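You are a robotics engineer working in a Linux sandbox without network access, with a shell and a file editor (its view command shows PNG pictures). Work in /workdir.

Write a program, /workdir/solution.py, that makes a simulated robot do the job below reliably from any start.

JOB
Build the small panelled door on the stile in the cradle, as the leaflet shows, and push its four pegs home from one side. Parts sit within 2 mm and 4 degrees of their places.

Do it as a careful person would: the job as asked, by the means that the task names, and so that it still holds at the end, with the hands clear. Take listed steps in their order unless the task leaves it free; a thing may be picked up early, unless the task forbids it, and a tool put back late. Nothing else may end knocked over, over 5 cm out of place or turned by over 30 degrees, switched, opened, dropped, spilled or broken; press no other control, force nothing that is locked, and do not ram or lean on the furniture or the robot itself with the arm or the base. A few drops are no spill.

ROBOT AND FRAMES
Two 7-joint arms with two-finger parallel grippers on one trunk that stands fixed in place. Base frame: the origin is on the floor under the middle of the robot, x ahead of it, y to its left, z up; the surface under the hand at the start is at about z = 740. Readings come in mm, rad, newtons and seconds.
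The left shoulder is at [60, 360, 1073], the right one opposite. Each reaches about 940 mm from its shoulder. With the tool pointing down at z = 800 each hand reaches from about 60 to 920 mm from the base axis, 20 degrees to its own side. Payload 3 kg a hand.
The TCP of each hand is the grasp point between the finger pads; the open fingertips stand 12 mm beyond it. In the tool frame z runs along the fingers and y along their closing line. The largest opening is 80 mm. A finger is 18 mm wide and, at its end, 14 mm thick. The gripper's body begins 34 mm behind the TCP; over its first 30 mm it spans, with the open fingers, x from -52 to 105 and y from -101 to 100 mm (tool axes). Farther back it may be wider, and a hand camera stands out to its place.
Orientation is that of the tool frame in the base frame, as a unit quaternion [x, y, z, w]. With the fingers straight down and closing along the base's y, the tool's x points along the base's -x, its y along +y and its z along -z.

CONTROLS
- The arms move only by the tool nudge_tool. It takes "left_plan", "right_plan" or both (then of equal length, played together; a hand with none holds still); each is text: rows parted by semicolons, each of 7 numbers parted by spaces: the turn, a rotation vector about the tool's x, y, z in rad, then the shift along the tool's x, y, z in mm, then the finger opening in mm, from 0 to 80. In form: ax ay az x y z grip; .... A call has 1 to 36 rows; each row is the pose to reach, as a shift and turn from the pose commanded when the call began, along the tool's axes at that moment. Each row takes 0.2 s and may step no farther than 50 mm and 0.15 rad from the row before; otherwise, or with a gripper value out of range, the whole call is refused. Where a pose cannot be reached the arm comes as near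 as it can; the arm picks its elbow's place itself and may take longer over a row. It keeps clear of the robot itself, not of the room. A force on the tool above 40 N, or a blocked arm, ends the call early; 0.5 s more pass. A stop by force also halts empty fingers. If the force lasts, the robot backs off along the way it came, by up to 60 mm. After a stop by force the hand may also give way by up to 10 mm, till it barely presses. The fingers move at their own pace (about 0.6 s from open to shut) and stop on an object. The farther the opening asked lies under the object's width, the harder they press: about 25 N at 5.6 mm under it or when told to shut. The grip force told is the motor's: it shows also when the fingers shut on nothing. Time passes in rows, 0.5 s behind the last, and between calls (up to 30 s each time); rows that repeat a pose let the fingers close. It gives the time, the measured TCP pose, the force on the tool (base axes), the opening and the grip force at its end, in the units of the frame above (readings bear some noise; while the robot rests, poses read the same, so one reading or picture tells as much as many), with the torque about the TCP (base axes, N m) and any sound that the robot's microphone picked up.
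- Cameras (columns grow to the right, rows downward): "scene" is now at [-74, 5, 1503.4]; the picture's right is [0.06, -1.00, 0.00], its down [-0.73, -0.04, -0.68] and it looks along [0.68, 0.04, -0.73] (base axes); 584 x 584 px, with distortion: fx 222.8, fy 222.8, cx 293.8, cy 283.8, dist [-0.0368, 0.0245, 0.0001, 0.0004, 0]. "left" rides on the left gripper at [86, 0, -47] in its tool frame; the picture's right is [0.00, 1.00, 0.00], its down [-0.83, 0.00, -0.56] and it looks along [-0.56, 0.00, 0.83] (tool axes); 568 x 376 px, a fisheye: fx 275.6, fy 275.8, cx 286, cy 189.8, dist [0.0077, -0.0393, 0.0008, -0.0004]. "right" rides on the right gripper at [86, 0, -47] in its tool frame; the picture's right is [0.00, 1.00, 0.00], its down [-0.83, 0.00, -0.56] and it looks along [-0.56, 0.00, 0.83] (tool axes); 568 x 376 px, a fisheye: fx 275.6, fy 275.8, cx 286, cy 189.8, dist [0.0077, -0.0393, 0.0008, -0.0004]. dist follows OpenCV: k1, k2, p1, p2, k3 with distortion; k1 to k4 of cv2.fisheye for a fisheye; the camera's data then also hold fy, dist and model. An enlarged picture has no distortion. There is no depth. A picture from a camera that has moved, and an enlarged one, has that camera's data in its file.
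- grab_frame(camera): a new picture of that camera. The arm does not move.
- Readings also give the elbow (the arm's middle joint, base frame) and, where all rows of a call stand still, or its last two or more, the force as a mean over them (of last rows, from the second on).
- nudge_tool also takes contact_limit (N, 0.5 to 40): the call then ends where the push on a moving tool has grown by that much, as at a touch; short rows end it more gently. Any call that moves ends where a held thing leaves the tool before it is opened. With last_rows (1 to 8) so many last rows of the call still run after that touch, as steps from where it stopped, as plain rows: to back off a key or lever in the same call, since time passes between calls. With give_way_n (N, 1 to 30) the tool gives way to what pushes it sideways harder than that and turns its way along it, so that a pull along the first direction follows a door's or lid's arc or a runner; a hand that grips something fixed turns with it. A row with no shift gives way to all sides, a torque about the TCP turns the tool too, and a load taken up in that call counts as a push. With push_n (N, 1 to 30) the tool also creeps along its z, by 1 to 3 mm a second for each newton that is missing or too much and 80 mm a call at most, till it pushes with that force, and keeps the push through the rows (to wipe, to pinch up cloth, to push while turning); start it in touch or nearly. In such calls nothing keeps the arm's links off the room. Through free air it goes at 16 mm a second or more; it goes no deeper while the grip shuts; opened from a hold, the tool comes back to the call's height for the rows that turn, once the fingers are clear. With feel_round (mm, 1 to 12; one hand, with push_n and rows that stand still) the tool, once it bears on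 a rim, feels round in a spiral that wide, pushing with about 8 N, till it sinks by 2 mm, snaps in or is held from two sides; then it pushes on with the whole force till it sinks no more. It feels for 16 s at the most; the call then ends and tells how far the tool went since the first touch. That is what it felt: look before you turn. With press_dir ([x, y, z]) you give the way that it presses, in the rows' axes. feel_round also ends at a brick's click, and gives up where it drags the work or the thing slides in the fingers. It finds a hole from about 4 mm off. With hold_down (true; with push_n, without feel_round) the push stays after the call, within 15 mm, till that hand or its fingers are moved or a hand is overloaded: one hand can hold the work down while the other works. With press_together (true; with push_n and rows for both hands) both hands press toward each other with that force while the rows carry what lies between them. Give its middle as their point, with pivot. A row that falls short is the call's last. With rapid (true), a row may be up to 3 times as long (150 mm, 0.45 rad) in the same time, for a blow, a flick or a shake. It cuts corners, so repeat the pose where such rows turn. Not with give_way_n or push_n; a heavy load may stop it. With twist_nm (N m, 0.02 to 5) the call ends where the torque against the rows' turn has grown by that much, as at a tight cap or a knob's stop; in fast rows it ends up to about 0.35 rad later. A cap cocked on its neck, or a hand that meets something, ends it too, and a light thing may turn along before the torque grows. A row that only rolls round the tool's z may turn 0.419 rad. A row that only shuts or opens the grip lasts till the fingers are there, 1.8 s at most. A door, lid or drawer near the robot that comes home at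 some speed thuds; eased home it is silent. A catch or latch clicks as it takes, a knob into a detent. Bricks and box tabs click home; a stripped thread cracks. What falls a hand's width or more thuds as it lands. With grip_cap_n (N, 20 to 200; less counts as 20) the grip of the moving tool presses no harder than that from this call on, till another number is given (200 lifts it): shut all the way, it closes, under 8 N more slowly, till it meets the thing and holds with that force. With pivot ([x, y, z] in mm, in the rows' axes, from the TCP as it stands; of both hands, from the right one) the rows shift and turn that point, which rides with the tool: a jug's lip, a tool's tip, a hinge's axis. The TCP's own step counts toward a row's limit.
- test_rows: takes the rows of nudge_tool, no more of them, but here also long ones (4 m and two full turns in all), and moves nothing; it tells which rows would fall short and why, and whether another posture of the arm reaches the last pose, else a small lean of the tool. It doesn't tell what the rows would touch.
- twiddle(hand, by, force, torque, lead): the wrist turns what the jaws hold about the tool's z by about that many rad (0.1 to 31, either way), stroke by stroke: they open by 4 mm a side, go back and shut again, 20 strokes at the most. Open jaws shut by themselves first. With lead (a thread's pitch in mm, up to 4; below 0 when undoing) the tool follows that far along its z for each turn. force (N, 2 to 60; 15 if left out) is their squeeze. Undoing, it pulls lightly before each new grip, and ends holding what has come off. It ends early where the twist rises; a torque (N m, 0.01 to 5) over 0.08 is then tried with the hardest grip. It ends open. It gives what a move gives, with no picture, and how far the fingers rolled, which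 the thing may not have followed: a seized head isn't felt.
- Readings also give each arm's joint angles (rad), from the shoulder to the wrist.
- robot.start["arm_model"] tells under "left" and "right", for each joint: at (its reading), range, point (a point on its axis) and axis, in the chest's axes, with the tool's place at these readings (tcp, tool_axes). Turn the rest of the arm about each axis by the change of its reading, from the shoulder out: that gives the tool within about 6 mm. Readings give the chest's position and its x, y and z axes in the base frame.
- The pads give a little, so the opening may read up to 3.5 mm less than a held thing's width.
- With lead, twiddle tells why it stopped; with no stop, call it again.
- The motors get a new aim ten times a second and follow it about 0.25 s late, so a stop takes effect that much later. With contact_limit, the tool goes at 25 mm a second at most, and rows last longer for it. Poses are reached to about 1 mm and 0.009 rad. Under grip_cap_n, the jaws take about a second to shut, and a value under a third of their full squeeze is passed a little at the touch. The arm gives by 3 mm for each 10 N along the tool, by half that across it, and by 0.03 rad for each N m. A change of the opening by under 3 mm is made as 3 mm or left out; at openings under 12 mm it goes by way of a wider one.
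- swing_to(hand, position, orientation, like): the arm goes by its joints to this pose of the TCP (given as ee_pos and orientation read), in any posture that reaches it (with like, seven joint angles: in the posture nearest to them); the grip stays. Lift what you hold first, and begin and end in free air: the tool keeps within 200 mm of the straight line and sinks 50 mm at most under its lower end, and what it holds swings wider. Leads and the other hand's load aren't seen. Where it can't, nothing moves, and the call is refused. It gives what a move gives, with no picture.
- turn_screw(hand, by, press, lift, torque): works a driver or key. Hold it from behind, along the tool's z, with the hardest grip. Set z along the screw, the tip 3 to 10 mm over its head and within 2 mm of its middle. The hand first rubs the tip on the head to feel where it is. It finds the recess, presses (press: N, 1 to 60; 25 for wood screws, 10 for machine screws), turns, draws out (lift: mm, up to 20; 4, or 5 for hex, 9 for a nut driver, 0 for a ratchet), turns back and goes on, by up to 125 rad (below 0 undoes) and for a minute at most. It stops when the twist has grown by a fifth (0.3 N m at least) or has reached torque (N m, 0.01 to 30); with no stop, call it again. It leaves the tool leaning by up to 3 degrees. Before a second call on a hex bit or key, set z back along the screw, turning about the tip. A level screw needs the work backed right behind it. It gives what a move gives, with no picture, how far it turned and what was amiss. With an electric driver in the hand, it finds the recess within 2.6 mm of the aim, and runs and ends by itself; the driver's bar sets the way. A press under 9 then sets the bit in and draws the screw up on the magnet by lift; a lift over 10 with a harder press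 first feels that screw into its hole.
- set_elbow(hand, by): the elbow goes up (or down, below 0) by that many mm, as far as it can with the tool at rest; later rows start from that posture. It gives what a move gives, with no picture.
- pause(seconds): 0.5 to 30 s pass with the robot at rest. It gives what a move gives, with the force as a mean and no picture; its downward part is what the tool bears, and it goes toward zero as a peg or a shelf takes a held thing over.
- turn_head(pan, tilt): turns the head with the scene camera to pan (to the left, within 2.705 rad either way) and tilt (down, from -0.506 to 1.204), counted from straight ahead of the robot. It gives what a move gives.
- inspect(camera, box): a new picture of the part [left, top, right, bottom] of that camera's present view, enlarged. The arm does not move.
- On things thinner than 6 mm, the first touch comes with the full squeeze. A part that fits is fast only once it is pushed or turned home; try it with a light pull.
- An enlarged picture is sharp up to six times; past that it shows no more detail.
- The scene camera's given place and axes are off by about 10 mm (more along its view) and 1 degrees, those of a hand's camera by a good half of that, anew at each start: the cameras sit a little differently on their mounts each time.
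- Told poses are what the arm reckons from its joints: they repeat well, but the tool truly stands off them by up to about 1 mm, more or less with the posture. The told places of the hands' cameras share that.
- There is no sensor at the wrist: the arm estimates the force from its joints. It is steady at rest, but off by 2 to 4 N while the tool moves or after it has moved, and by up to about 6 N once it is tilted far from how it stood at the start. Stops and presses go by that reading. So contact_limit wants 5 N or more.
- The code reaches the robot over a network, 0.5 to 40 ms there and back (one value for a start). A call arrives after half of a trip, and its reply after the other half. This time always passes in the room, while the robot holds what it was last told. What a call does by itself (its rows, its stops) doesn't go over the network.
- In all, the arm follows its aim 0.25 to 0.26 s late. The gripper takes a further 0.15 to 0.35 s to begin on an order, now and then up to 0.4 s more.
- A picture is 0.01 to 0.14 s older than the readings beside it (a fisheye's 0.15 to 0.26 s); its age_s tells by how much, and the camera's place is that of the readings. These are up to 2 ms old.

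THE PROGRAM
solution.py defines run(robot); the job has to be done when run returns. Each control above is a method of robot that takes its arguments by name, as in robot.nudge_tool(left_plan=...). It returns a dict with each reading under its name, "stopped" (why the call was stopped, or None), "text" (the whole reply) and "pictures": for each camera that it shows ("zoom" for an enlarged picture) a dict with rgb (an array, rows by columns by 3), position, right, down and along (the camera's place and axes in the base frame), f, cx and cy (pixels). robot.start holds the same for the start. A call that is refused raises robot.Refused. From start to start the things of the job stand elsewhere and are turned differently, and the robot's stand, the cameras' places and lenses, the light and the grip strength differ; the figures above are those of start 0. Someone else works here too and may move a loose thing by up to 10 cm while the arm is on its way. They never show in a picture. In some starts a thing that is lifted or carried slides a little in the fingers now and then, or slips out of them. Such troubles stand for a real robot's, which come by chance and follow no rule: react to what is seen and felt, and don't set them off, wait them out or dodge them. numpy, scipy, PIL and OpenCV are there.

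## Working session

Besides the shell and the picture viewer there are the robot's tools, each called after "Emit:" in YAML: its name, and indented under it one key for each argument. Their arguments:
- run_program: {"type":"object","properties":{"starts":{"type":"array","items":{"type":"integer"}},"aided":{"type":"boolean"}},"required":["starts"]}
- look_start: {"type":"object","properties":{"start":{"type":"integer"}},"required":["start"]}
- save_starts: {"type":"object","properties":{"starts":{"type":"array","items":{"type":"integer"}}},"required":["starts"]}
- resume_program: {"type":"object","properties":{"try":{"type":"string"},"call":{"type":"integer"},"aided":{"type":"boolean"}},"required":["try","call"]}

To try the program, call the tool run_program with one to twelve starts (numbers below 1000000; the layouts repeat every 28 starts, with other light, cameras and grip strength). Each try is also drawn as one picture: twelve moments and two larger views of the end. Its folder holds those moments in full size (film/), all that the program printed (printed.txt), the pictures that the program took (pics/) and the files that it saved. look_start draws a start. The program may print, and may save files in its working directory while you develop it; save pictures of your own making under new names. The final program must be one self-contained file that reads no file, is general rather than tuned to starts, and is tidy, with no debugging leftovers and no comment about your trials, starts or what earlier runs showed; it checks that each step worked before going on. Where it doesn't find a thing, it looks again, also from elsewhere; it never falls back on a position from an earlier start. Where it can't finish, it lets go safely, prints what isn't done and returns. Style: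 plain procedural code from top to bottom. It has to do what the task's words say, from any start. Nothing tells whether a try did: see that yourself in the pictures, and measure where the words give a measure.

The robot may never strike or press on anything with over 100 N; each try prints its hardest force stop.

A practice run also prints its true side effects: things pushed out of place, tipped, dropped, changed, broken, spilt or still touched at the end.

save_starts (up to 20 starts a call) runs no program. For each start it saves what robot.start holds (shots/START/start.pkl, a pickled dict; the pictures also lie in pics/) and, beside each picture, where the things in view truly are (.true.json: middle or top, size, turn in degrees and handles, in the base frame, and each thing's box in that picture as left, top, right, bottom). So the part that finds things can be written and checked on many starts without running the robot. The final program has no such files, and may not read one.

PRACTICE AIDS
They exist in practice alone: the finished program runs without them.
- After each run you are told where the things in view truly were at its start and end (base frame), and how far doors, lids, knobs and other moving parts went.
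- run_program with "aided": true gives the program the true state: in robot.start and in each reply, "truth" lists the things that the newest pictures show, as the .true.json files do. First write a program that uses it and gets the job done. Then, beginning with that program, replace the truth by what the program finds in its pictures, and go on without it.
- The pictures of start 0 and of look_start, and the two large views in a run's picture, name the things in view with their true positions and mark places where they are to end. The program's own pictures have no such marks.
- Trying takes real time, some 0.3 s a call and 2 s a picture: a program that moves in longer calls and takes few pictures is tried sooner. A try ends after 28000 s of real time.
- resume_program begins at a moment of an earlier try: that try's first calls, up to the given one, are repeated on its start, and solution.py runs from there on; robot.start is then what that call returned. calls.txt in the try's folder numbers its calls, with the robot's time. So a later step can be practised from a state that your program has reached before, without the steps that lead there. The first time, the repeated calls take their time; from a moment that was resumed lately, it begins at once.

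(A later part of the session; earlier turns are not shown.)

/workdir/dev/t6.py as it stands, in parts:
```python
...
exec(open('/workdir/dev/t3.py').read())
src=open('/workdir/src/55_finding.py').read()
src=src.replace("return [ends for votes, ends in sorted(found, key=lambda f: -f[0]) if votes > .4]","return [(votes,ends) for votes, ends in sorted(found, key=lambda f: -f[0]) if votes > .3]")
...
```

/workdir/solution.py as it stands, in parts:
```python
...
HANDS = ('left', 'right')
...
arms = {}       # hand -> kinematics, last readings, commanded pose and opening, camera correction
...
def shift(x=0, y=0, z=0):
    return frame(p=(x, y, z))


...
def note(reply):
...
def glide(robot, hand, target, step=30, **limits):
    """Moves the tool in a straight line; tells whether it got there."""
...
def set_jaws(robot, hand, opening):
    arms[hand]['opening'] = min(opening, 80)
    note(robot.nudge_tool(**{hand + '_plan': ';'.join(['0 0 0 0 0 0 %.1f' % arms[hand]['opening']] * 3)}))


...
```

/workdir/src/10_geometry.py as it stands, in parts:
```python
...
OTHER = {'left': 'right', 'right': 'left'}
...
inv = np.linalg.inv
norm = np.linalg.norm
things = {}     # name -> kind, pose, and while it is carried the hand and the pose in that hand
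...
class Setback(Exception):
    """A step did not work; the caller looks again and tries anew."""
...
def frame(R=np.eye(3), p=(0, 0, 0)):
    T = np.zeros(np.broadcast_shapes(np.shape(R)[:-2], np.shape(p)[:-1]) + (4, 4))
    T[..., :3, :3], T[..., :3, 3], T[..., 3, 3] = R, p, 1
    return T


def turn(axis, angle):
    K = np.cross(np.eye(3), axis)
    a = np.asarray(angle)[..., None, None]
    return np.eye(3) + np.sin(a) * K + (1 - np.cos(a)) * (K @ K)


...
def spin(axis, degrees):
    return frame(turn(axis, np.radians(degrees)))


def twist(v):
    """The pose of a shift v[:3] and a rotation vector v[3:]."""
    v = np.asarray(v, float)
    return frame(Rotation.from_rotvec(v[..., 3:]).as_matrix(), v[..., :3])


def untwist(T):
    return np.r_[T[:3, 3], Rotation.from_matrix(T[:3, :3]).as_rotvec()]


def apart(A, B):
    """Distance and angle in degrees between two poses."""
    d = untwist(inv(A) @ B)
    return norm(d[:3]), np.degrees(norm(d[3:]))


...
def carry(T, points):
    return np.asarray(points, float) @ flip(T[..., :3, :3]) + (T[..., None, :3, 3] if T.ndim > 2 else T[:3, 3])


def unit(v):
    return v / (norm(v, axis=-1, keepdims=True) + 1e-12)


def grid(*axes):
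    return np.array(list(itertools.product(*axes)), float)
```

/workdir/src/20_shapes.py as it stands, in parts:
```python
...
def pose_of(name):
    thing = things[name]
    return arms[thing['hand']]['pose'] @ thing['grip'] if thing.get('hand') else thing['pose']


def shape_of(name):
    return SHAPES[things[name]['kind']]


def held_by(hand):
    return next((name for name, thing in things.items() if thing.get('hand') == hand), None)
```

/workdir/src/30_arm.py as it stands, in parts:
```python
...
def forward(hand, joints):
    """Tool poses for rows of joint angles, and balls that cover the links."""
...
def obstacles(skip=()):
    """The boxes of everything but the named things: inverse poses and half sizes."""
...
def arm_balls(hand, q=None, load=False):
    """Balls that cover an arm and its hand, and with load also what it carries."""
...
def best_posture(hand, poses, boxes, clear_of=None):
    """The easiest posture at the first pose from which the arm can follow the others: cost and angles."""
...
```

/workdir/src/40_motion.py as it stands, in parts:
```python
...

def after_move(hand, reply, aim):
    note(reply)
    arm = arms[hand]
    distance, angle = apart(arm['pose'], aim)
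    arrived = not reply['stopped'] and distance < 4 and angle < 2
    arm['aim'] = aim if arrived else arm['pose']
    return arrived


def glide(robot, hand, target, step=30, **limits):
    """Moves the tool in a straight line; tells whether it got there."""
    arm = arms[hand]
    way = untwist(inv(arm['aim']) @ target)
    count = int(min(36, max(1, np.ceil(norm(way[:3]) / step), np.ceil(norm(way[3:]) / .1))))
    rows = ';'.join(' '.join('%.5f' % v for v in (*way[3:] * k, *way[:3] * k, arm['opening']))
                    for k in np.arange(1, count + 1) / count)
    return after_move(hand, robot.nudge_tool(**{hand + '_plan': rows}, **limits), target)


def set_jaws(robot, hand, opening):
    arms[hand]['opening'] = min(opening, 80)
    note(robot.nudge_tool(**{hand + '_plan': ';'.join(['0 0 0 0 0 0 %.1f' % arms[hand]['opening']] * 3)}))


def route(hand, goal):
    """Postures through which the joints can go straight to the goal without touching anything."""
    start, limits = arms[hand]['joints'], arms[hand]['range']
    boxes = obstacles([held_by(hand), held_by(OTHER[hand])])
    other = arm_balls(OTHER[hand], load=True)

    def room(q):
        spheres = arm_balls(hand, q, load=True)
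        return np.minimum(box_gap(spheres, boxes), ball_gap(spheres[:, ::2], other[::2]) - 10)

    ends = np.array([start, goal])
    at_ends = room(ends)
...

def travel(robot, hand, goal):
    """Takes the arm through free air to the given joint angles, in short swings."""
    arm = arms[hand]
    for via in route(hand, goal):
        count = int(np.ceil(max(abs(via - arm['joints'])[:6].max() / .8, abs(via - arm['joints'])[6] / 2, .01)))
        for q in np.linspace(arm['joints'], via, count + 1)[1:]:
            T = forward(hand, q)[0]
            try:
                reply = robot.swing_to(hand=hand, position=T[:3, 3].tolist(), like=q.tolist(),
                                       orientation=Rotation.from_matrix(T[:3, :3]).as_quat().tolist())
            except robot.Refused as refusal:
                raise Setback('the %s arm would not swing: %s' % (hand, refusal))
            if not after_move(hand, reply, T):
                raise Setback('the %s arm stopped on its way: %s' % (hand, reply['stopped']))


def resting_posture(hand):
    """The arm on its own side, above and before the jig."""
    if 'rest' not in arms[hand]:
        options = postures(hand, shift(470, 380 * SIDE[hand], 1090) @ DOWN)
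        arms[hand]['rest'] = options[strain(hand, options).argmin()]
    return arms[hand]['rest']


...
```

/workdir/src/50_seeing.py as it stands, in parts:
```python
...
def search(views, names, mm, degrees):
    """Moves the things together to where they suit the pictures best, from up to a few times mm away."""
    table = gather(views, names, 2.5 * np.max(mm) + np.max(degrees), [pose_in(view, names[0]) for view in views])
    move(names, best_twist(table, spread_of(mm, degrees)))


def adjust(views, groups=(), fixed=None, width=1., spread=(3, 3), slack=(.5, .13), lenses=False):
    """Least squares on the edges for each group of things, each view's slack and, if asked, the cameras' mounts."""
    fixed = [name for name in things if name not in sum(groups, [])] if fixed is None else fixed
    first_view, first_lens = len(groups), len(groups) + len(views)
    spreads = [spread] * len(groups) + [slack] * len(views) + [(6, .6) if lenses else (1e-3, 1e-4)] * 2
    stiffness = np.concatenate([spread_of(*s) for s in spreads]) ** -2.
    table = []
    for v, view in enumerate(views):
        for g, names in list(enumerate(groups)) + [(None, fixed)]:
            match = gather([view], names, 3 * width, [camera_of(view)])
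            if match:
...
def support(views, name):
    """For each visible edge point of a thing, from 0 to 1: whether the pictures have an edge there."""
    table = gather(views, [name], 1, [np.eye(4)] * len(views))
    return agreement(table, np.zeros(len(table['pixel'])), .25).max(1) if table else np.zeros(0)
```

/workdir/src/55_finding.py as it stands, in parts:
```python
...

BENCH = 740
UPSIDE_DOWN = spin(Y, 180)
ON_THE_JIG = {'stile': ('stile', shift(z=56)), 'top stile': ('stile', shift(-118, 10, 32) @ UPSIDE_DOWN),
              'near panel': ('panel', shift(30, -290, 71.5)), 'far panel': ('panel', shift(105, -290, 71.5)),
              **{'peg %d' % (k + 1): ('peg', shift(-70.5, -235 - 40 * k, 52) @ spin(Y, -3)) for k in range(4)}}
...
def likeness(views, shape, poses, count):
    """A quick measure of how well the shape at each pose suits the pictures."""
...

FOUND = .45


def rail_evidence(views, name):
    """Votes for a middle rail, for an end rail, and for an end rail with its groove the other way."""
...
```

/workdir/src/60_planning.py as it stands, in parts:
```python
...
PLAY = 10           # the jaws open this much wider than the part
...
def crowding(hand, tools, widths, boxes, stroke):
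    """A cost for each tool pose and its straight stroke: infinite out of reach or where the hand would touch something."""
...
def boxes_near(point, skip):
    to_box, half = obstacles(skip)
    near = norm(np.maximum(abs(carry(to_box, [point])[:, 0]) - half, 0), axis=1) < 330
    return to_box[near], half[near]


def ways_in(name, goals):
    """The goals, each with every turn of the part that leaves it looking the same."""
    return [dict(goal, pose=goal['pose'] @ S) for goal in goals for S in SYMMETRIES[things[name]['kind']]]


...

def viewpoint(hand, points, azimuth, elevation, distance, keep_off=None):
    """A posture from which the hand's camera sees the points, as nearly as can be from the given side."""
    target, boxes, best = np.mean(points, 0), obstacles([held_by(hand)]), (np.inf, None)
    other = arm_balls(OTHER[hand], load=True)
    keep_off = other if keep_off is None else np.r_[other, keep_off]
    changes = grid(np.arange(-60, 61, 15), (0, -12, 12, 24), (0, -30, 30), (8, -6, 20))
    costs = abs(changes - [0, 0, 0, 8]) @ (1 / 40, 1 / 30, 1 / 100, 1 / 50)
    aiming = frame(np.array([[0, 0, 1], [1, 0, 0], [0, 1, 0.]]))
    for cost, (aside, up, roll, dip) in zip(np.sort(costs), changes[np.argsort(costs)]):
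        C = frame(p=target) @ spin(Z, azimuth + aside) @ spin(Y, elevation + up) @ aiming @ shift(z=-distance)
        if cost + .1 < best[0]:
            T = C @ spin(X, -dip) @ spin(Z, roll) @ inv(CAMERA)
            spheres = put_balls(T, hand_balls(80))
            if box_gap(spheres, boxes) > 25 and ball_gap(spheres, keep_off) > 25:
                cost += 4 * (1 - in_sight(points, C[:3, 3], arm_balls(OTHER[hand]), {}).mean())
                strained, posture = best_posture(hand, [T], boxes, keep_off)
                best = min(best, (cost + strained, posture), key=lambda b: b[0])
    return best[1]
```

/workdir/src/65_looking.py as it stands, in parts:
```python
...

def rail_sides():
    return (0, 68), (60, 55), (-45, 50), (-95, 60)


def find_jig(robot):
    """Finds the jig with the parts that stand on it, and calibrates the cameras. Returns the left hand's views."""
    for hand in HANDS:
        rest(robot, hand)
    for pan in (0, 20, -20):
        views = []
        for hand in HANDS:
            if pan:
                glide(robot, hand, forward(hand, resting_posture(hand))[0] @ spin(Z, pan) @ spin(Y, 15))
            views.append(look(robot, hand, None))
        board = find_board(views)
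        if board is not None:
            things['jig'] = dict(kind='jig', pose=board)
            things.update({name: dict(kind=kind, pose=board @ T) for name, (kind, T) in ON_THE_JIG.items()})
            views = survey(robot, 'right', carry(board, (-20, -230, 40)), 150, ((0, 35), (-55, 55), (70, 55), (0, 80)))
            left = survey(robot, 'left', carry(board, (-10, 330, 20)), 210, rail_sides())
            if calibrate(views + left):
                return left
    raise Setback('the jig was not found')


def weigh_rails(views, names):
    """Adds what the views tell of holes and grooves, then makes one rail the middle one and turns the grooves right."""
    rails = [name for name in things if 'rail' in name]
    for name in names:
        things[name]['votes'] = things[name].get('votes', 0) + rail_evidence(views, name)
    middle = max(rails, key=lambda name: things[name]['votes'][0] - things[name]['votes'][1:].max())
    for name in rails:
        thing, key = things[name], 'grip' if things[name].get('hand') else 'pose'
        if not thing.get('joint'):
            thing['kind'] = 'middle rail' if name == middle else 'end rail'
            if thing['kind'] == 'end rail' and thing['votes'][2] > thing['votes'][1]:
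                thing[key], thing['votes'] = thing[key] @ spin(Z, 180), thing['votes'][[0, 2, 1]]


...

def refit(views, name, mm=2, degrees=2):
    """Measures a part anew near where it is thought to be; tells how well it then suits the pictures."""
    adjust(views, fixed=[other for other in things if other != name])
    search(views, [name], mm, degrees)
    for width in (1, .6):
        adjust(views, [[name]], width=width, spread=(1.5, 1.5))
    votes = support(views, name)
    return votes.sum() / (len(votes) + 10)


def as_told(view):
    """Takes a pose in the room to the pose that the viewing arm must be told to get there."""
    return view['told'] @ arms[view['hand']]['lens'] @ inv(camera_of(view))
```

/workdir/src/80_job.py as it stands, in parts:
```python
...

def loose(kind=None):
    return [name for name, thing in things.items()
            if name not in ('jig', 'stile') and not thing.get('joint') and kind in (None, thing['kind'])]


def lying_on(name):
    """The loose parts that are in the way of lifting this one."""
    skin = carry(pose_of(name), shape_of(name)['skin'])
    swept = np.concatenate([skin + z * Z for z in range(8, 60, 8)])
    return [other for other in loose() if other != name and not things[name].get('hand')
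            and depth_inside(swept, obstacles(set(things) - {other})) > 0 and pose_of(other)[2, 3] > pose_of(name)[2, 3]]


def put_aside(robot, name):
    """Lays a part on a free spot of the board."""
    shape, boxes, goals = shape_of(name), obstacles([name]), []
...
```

```bash
cd /workdir; cat > /tmp/exp.py <<'EOF'

def run(robot):
    np.set_printoptions(precision=1,suppress=True)
    s=robot.start
    for h in HANDS: arms[h]=dict(opening=0 if h=='right' else 80)
    note(s)
    for a in arms.values(): a['aim']=a['pose']
    a=arms['right']; A=a['aim']
    def tr():
        t=robot.grab_frame(camera='right')['truth']
        t=t if isinstance(t,list) else sum(t.values(),[])
        return [np.array(x['middle'])-a['pose'][:3,3] for x in t if 'panel' in str(x) and x.get('middle',[0])[0]>850]
    def step(T,**k):
        glide(robot,'right',T,4,**k); a['aim']=T
        return '%s g%.1f F%s %s'%(a['pose'][:3,3]-A[:3,3],a['gap'],a['force'],tr())
    print(str(robot.grab_frame(camera='right')['truth'])[:500])
    for bias,cap,top in ((3,20,60),):
        set_jaws(robot,'right',26); print('variant',bias,cap,step(shift(z=-3)@A,grip_cap_n=cap))
        set_jaws(robot,'right',0); print('  bias',step(shift(bias,0,-3)@A))
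        for z in range(8,top+1,8): print('  ',z,step(shift(bias,0,z-3)@A))
    print(step(shift(bias,0,70)@A,grip_cap_n=200))
    print(step(shift(-60,0,90)@A))
    print(step(shift(-160,0,90)@A))
EOF
cat src/*.py /tmp/exp.py > solution.py
```

```text
(no output)
```

Emit:
resume_program:
  try: "009_start6"
  call: 371
  aided: true

```text
start 6: the program ran to its end; ended at 434 s after 27 calls; force stops 0; side effects: panel door panel1 is still touched; picture: runs/013_start6/film.png
truly, at the start (base frame, mm): end rail middle [805.0, 291.0, 763.0], turned -180.0 degrees; end rail middle [873.0, 110.0, 763.0], turned 92.0 degrees; middle rail middle [717.0, 155.0, 795.0], turned 96.0 degrees; raised panel middle [820.0, -410.0, 812.0], turned -90.0 degrees; raised panel middle [895.0, -410.0, 812.0], turned -90.0 degrees; grooved stile middle [672.0, -110.0, 772.0], turned -90.0 degrees; door peg middle [723.0, -355.0, 792.0], turned -90.0 degrees; door peg middle [723.0, -395.0, 792.0], turned -90.0 degrees; door peg middle [723.0, -435.0, 792.0], turned -90.0 degrees; door peg middle [723.0, -475.0, 792.0], turned -90.0 degrees; grooved stile middle [790.0, -120.0, 796.0], turned -90.0 degrees
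truly, at the end (base frame, mm): end rail middle [790.0, -245.0, 868.0], turned 90.0 degrees; end rail middle [790.0, 6.0, 868.0], turned -90.0 degrees; middle rail middle [790.0, -120.0, 868.0], turned 90.0 degrees; raised panel middle [790.0, -183.0, 868.0], turned -90.0 degrees; raised panel middle [742.0, -414.0, 891.0], turned -86.0 degrees; grooved stile middle [672.0, -110.0, 772.0], turned -90.0 degrees; door peg middle [723.0, -355.0, 792.0], turned -90.0 degrees; door peg middle [723.0, -395.0, 792.0], turned -90.0 degrees; door peg middle [723.0, -435.0, 792.0], turned -90.0 degrees; door peg middle [723.0, -475.0, 792.0], turned -90.0 degrees; grooved stile middle [790.0, -120.0, 796.0], turned -90.0 degrees; door jig board middle [790.0, -120.0, 772.0], turned -90.0 degrees
[{'name': 'end rail', 'centre': [790.0, -245.0, 868.0], 'size': [40.0, 22.0, 162.0], 'yaw': 90.0, 'tilt': 180, 'foot_top_z': [787.0, 949.0]}, {'name': 'end rail', 'centre': [790.0, 6.0, 868.0], 'size': [40.0, 22.0, 162.0], 'yaw': -90.0, 'tilt': 180, 'foot_top_z': [787.0, 949.0]}, {'name': 'middle rail', 'centre': [790.0, -120.0, 868.0], 'size': [40.0, 22.0, 162.0], 'yaw': 90.0, 'tilt': 180, 'foot_top_z': [787.0, 949.0]}, {'name': 'raised panel', 'centre': [790.0, -183.0, 868.0], 'size': [98.0, 1
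variant 3 20 [ 0.4  0.1 -3.5] g26.7 F[-1.8 -2.3  0.7] []
  bias [ 0.4  0.2 -3.2] g16.8 F[-6.8 -1.9  3. ] []
   8 [ 0.7 -0.4  0.8] g17.1 F[-6.1 -2.7 -1.5] []
   16 [ 1.  -0.6  9.4] g16.8 F[-5.6 -2.9 -1.3] []
   24 [ 0.9 -0.3 17.9] g16.5 F[-4.4 -3.6 -1.6] []
   32 [ 0.7 -0.6 25.3] g16.2 F[-4.6 -1.5 -3.2] []
   40 [ 0.9 -0.7 33.7] g16.2 F[-5.4 -2.4 -1.7] []
   48 [ 1.3 -0.8 42.5] g15.9 F[-5.8 -2.5 -0.6] []
   56 [ 3.  -0.3 51.9] g13.8 F[-2.5 -0.4  0.7] []
[ 2.3 -0.5 69.9] g13.5 F[-1.1 -1.6 -0.3] []
[-60.5  -1.2  88.5] g13.5 F[ 0.4 -1.8 -1.3] []
[-160.8   -2.    86.9] g13.5 F[-0.1 -3.4 -0.6] []
```

```bash
cd /workdir; sed -i "s/np.array(x\['middle'\])/np.array(x['centre'])/; s/x.get('middle',\[0\])\[0\]>850/x['centre'][1]<-350/" /tmp/exp.py; sed -i "/print(str(robot.grab/d" /tmp/exp.py; cat src/*.py /tmp/exp.py > solution.py
```

```text
(no output)
```

Emit:
resume_program:
  try: "009_start6"
  call: 371
  aided: true

```text
start 6: the program ran to its end; ended at 434 s after 26 calls; force stops 0; side effects: panel door panel1 is still touched; picture: runs/014_start6/film.png
truly, at the start (base frame, mm): end rail middle [805.0, 291.0, 763.0], turned -180.0 degrees; end rail middle [873.0, 110.0, 763.0], turned 92.0 degrees; middle rail middle [717.0, 155.0, 795.0], turned 96.0 degrees; raised panel middle [820.0, -410.0, 812.0], turned -90.0 degrees; raised panel middle [895.0, -410.0, 812.0], turned -90.0 degrees; grooved stile middle [672.0, -110.0, 772.0], turned -90.0 degrees; door peg middle [723.0, -355.0, 792.0], turned -90.0 degrees; door peg middle [723.0, -395.0, 792.0], turned -90.0 degrees; door peg middle [723.0, -435.0, 792.0], turned -90.0 degrees; door peg middle [723.0, -475.0, 792.0], turned -90.0 degrees; grooved stile middle [790.0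, -120.0, 796.0], turned -90.0 degrees
truly, at the end (base frame, mm): end rail middle [790.0, -245.0, 868.0], turned 90.0 degrees; end rail middle [790.0, 6.0, 868.0], turned -90.0 degrees; middle rail middle [790.0, -120.0, 868.0], turned 90.0 degrees; raised panel middle [790.0, -183.0, 868.0], turned -90.0 degrees; raised panel middle [742.0, -413.0, 888.0], turned -86.0 degrees; grooved stile middle [672.0, -110.0, 772.0], turned -90.0 degrees; door peg middle [723.0, -355.0, 792.0], turned -90.0 degrees; door peg middle [723.0, -395.0, 792.0], turned -90.0 degrees; door peg middle [723.0, -435.0, 792.0], turned -90.0 degrees; door peg middle [723.0, -475.0, 792.0], turned -90.0 degrees; grooved stile middle [790.0, -120.0, 796.0], turned -90.0 degrees; door jig board middle [790.0, -120.0, 772.0], turned -90.0 degrees
variant 3 20 [ 0.2 -0.4 -3.5] g26.4 F[-1.9 -3.2  1.2] [array([  0.9,  -8.1, -28.1])]
  bias [ 0.8 -0.2 -3.4] g17.1 F[-8.9 -2.3  3.4] [array([  0.3,  -8.3, -28.2])]
   8 [ 1.  -0.6  1.1] g17.1 F[-4.6 -3.7 -1.5] [array([  0.1,  -8.9, -30.7])]
   16 [ 1.1 -0.5  9.3] g16.8 F[-5.4 -3.  -2.4] [array([  0. ,  -9. , -32.9])]
   24 [ 1.1 -0.9 16.2] g16.8 F[-4.8 -2.6 -1.6] [array([  0. ,  -8.6, -32.8])]
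   32 [ 0.8 -0.5 26.2] g16.5 F[-6.3 -1.3 -2.4] [array([  0.3,  -9. , -34.8])]
   40 [ 1.  -0.7 33.2] g16.2 F[-5.4 -2.1 -2. ] [array([  0.1,  -9.8, -35.8])]
   48 [ 1.  -0.5 42.3] g15.9 F[-3.9 -2.3  0.2] [array([  1.1, -10. , -36.9])]
   56 [ 2.8 -0.3 52.5] g13.8 F[-2.8 -1.1 -0.6] [array([  8.3, -10.2, -38.1])]
[ 2.9 -0.6 69.3] g13.5 F[-1.6 -1.7 -0.7] [array([  8.2,  -9.9, -37.9])]
[-61.   -1.2  88.2] g13.2 F[-1.3 -2.5 -0.9] [array([  9.1,  -9.3, -41.8])]
[-160.8   -2.    86.2] g13.2 F[-0.3 -1.6  2. ] [array([  8.9,  -9.5, -41.8])]
```

```bash
cd /workdir; python3 - <<'EOF'
s=open('/tmp/exp.py').read()
s=s.replace("glide(robot,'right',T,4,**k)","glide(robot,'right',T,15,**k)")
s=s.replace("""        set_jaws(robot,'right',0); print('  bias',step(shift(bias,0,-3)@A))
        for z in range(8,top+1,8): print('  ',z,step(shift(bias,0,z-3)@A))""","""        set_jaws(robot,'right',0)
        R=A[:3,:3].T
        note(robot.nudge_tool(right_plan=';'.join('0 0 0 %f %f %f 0'%tuple(R@[bias,0,z]) for z in (0,8,22,40,60)))); a['aim']=shift(bias,0,57)@A
        print(a['pose'][:3,3]-A[:3,3],a['gap'],tr())""")
open('/tmp/exp.py','w').write(s)
EOF
cat src/*.py /tmp/exp.py > solution.py
```

```text
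(no output)
```

Emit:
resume_program:
  try: "009_start6"
  call: 371
  aided: true

```text
start 6: the program ran to its end; ended at 421 s after 12 calls; force stops 0; side effects: panel door panel1 is still touched; picture: runs/015_start6/film.png
truly, at the start (base frame, mm): end rail middle [805.0, 291.0, 763.0], turned -180.0 degrees; end rail middle [873.0, 110.0, 763.0], turned 92.0 degrees; middle rail middle [717.0, 155.0, 795.0], turned 96.0 degrees; raised panel middle [820.0, -410.0, 812.0], turned -90.0 degrees; raised panel middle [895.0, -410.0, 812.0], turned -90.0 degrees; grooved stile middle [672.0, -110.0, 772.0], turned -90.0 degrees; door peg middle [723.0, -355.0, 792.0], turned -90.0 degrees; door peg middle [723.0, -395.0, 792.0], turned -90.0 degrees; door peg middle [723.0, -435.0, 792.0], turned -90.0 degrees; door peg middle [723.0, -475.0, 792.0], turned -90.0 degrees; grooved stile middle [790.0, -120.0, 796.0], turned -90.0 degrees
truly, at the end (base frame, mm): end rail middle [790.0, -245.0, 868.0], turned 90.0 degrees; end rail middle [790.0, 6.0, 868.0], turned -90.0 degrees; middle rail middle [790.0, -120.0, 868.0], turned 90.0 degrees; raised panel middle [790.0, -183.0, 868.0], turned -90.0 degrees; raised panel middle [739.0, -412.0, 898.0], turned -86.0 degrees; grooved stile middle [672.0, -110.0, 772.0], turned -90.0 degrees; door peg middle [723.0, -355.0, 792.0], turned -90.0 degrees; door peg middle [723.0, -395.0, 792.0], turned -90.0 degrees; door peg middle [723.0, -435.0, 792.0], turned -90.0 degrees; door peg middle [723.0, -475.0, 792.0], turned -90.0 degrees; grooved stile middle [790.0, -120.0, 796.0], turned -90.0 degrees; door jig board middle [790.0, -120.0, 772.0], turned -90.0 degrees
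variant 3 20 [ 0.2 -0.4 -3.5] g26.4 F[-1.9 -3.2  1.2] [array([  0.9,  -8.1, -28.1])]
[ 2.6 -0.1 55.7] 14.1 [array([  6.5,  -8.4, -32.3])]
[ 1.9 -0.2 69.9] g14.1 F[-1.4 -2.7 -0.8] [array([  6.2,  -8.3, -32.5])]
[-61.2  -0.6  87.6] g14.1 F[-2.4 -1.3 -0.6] [array([  6.3,  -8.9, -32.2])]
[-161.1   -1.3   86.1] g14.1 F[-1.1 -2.6 -1.3] [array([  6.2,  -8.2, -31.7])]
```

```bash
cd /workdir; cp -r src /tmp/src_v1; python3 - <<'EOF'
import re
p='src/40_motion.py'; s=open(p).read()
a=s.index('def after_move'); b=s.index('def set_jaws')
s=s[:a]+'''def glide(robot, hand, target, step=30, **limits):
    """Moves the tool in a straight line; tells whether it went all the way."""
    arm = arms[hand]
    way = untwist(inv(arm['aim']) @ target)
    count = int(min(36, max(1, np.ceil(norm(way[:3]) / step), np.ceil(norm(way[3:]) / .1))))
    rows = ';'.join(' '.join('%.5f' % v for v in (*way[3:] * k, *way[:3] * k, arm['opening']))
                    for k in np.arange(1, count + 1) / count)
    stopped = note(robot.nudge_tool(**{hand + '_plan': rows}, **limits))['stopped']
    if stopped and "row's line" in stopped:
        gone = (inv(arm['aim']) @ arm['pose'])[:3, 3] @ unit(way[:3]) / max(norm(way[:3]), .1)
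        arm['aim'] = arm['aim'] @ twist(way * gone)
    elif stopped or apart(arm['pose'], target)[0] > 4 + norm(arm['force']):
        arm['aim'] = arm['pose']
    else:
        arm['aim'] = target
    return arm['aim'] is target


def push(robot, hand, way, distance, force):
    """Moves slowly along the way until the force is met; tells whether it went the whole distance."""
    legs = int(np.ceil(distance / 50))
    return all(glide(robot, hand, frame(p=way * distance / legs) @ arms[hand]['aim'], 1.5, contact_limit=force)
               for _ in range(legs))


'''+s[b:]
a=s.index('def travel'); b=s.index('def resting_posture')
s=s[:a]+'''def travel(robot, hand, goal):
    """Takes the arm through free air to the given joint angles, in short swings."""
    arm, stride = arms[hand], .55 if held_by(hand) else .8
    for via in route(hand, goal):
        count = int(np.ceil(max(abs((via - arm['joints']) * [1, 1, 1, 1, 1, 1, .4]).max() / stride, .01)))
        for q in np.linspace(arm['joints'], via, count + 1)[1:]:
            T = forward(hand, q)[0]
            try:
                reply = note(robot.swing_to(hand=hand, position=T[:3, 3].tolist(), like=q.tolist(),
                                            orientation=Rotation.from_matrix(T[:3, :3]).as_quat().tolist()))
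            except robot.Refused as refusal:
                raise Setback('the %s arm would not swing: %s' % (hand, refusal))
            if reply['stopped'] or apart(arm['pose'], T)[0] > 5:
                arm['aim'] = arm['pose']
                raise Setback('the %s arm stopped on its way: %s' % (hand, reply['stopped']))
            arm['aim'] = T


'''+s[b:]
open(p,'w').write(s)

p='src/20_shapes.py'; s=open(p).read()
s=s.replace('''def shape_of(name):''','''def set_pose(name, T):
    thing = things[name]
    thing.update(dict(grip=inv(arms[thing['hand']]['pose']) @ T) if thing.get('hand') else dict(pose=T))


def shape_of(name):''')
s=s.rstrip('\n')+'''


def loose(kind=None):
    """The parts that are still to be fitted."""
    return [name for name, thing in things.items()
            if name not in ('jig', 'stile') and not thing.get('joint') and kind in (None, thing['kind'])]


def fitted():
    """The name of the part in each joint that is filled."""
    return {thing['joint']: name for name, thing in things.items() if thing.get('joint')}


'''
open(p,'w').write(s)

p='src/50_seeing.py'; s=open(p).read()
s=s.replace('''    for name in names:
        key = 'grip' if things[name].get('hand') else 'pose'
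        things[name][key] = things[name][key] @ inv(pose_of(name)) @ lead @ twist(step) @ inv(lead) @ pose_of(name)
''','''    for name in names:
        set_pose(name, lead @ twist(step) @ inv(lead) @ pose_of(name))
''')
s=s.replace('''    """Least squares on the edges for each group of things, each view's slack and, if asked, the cameras' mounts."""
''','''    """Least squares on the edges for each group of things, each view's slack and, if asked, the cameras' mounts."""
''')
s=s.rstrip('\n')+'''


def suits(views, name):
    """From 0 to 1, how well the pictures bear out the pose of a thing."""
    votes = support(views, name)
    return votes.sum() / (len(votes) + 10)


'''
open(p,'w').write(s)

p='src/55_finding.py'; s=open(p).read()
s=s.replace('''FOUND = .45


''','')
s=s.replace('''BENCH = 740
''','''BENCH = 740
FOUND = .45         # how well a part must suit the pictures to count as found anywhere
SEEN = .38          # and to count as seen where it was expected
''')
s=s.rstrip('\n')+'\n\n\n'
open(p,'w').write(s)
p='src/60_planning.py'; s=open(p).read()
s=s.replace("return [dict(goal, pose=goal['pose'] @ S) for goal","return [dict(goal, pose=goal['pose'] @ S, turn=S) for goal")
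s=s.replace('''def viewpoint(''','''def plan_press(name, spot, way, stroke):
    """The hand, its posture on the way in and the tool pose in which the shut fingertips touch a spot on a part."""
    side = unit(np.cross(way, (.3, .9, .1)))
    base, best = frame(np.c_[np.cross(side, way), side, way], spot), (np.inf, None)
    changes = grid(np.arange(0, 360, 15), (0, 15, -15, 30, -30, 45, -45))
    tools = base @ spin(Z, changes[:, 0]) @ spin(Y, changes[:, 1]) @ frame(p=np.sign(changes[:, 1:]) * 8 * X - 12 * Z)
    for hand in HANDS:
        costs = abs(changes[:, 1]) / 20 + crowding(hand, frame(p=way * stroke) @ tools, np.full(len(tools), -PLAY / 2),
                                                   boxes_near(spot, [name]), -way * 40)
        for k in np.argsort(costs)[:40]:
            if costs[k] < best[0]:
                poses = [frame(p=way * ahead) @ tools[k] for ahead in (-45, stroke + 8)]
                cost, posture = best_posture(hand, poses, obstacles(), arm_balls(OTHER[hand], resting_posture(OTHER[hand])))
                best = min(best, (costs[k] + cost, dict(hand=hand, posture=posture, tool=tools[k])), key=lambda b: b[0])
    return best[1]


def viewpoint(''')
s=s.rstrip('\n')+'\n\n\n'
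open(p,'w').write(s)

p='src/65_looking.py'; s=open(p).read()
s=s.replace('''def rail_sides():
    return (0, 68), (60, 55), (-45, 50), (-95, 60)


''','')
s=s.replace("210, rail_sides())","210, ((0, 68), (60, 55), (-45, 50), (-95, 60)))")
s=s.replace('''        thing, key = things[name], 'grip' if things[name].get('hand') else 'pose'
''','''        thing = things[name]
''')
s=s.replace('''                thing[key], thing['votes'] = thing[key] @ spin(Z, 180), thing['votes'][[0, 2, 1]]
''','''                set_pose(name, pose_of(name) @ spin(Z, 180))
                thing['votes'] = thing['votes'][[0, 2, 1]]
''')
a=s.index('def refit'); b=s.index('def as_told')
s=s[:a]+'''def follow_jig(views, skip=()):
    """The jig stands loose: measures where it is now, and then how each part of the door leans."""
    riders = [name for name, thing in things.items() if not thing.get('hand') and name not in skip
              and abs(carry(inv(pose_of('jig')), pose_of(name)[:3, 3])[:2] / (170, 430)).max() < 1]
    door = [name for name in riders if name not in loose() + ['jig']]
    search(views, riders, (2, 2, .2), (.01, .01, .2))
    adjust(views, [riders], [], spread=((1, 1, .05), (.005, .005, .1)))
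    adjust(views, [[name] for name in door], ['jig'], width=.7, spread=(.4, .3))


def slides(name):
    """Poses to which a held part may have slid between the pads."""
    pads = arms[things[name]['hand']]['pose'] @ shift(z=3)
    steps = grid(np.arange(-15, 16, 1.5), [0], np.arange(-9, 22, 1.5), np.arange(-30, 31, 1.5))
    return pads @ frame(turn(Y, np.radians(steps[:, 3])), steps[:, :3]) @ inv(pads) @ pose_of(name)


def refit(views, name, others=None):
    """Measures a part anew where it is thought to be, or at the likeliest of other poses; tells how well it then suits."""
    follow_jig(views, [name])
    shape, starts, found = shape_of(name), [pose_of(name)], []
    if others is not None:
        others = others[np.argsort(-likeness(views, shape, others, 100))[:200]]
        for T in others[np.argsort(-likeness(views, shape, others, 600))[:40]]:
            if len(starts) < 4 and min(largest_gap(name, T, start) for start in starts) > 4:
                starts.append(T)
    for T in starts:
        set_pose(name, T)
        search(views, [name], 2, 2)
        for width in (1, .6):
            adjust(views, [[name]], [], width, (1.5, 1.5), (.001, .0001))
        found.append((suits(views, name) - (.04 if found else 0), pose_of(name)))
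    score, T = max(found, key=lambda f: f[0])
    set_pose(name, T if score > SEEN else starts[0])
    return score


def largest_gap(name, A, B):
    """How far the farthest corner of a part moves from one pose to the other."""
    return norm(carry(A, shape_of(name)['corners']) - carry(B, shape_of(name)['corners']), axis=1).max()


'''+s[b:]
s=s.rstrip('\n')+'\n\n\n'
open(p,'w').write(s)
EOF
grep -n "slack" src/50_seeing.py | head -20
```

```text
4:    """What a hand camera saw from one place. slack takes up the error of the told pose."""
10:    return dict(hand=hand, pictures=pictures, told=frame(axes, shots[0]['position']), slack=np.zeros(6),
15:    return view['told'] @ arms[view['hand']]['lens'] @ twist(view['slack'])
163:def adjust(views, groups=(), fixed=None, width=1., spread=(3, 3), slack=(.5, .13), lenses=False):
164:    """Least squares on the edges for each group of things, each view's slack and, if asked, the cameras' mounts."""
167:    spreads = [spread] * len(groups) + [slack] * len(views) + [(6, .6) if lenses else (1e-3, 1e-4)] * 2
183:    drawn[first_view:first_lens] = [view['slack'] for view in views]
194:        view['slack'] = view['slack'] + step
```

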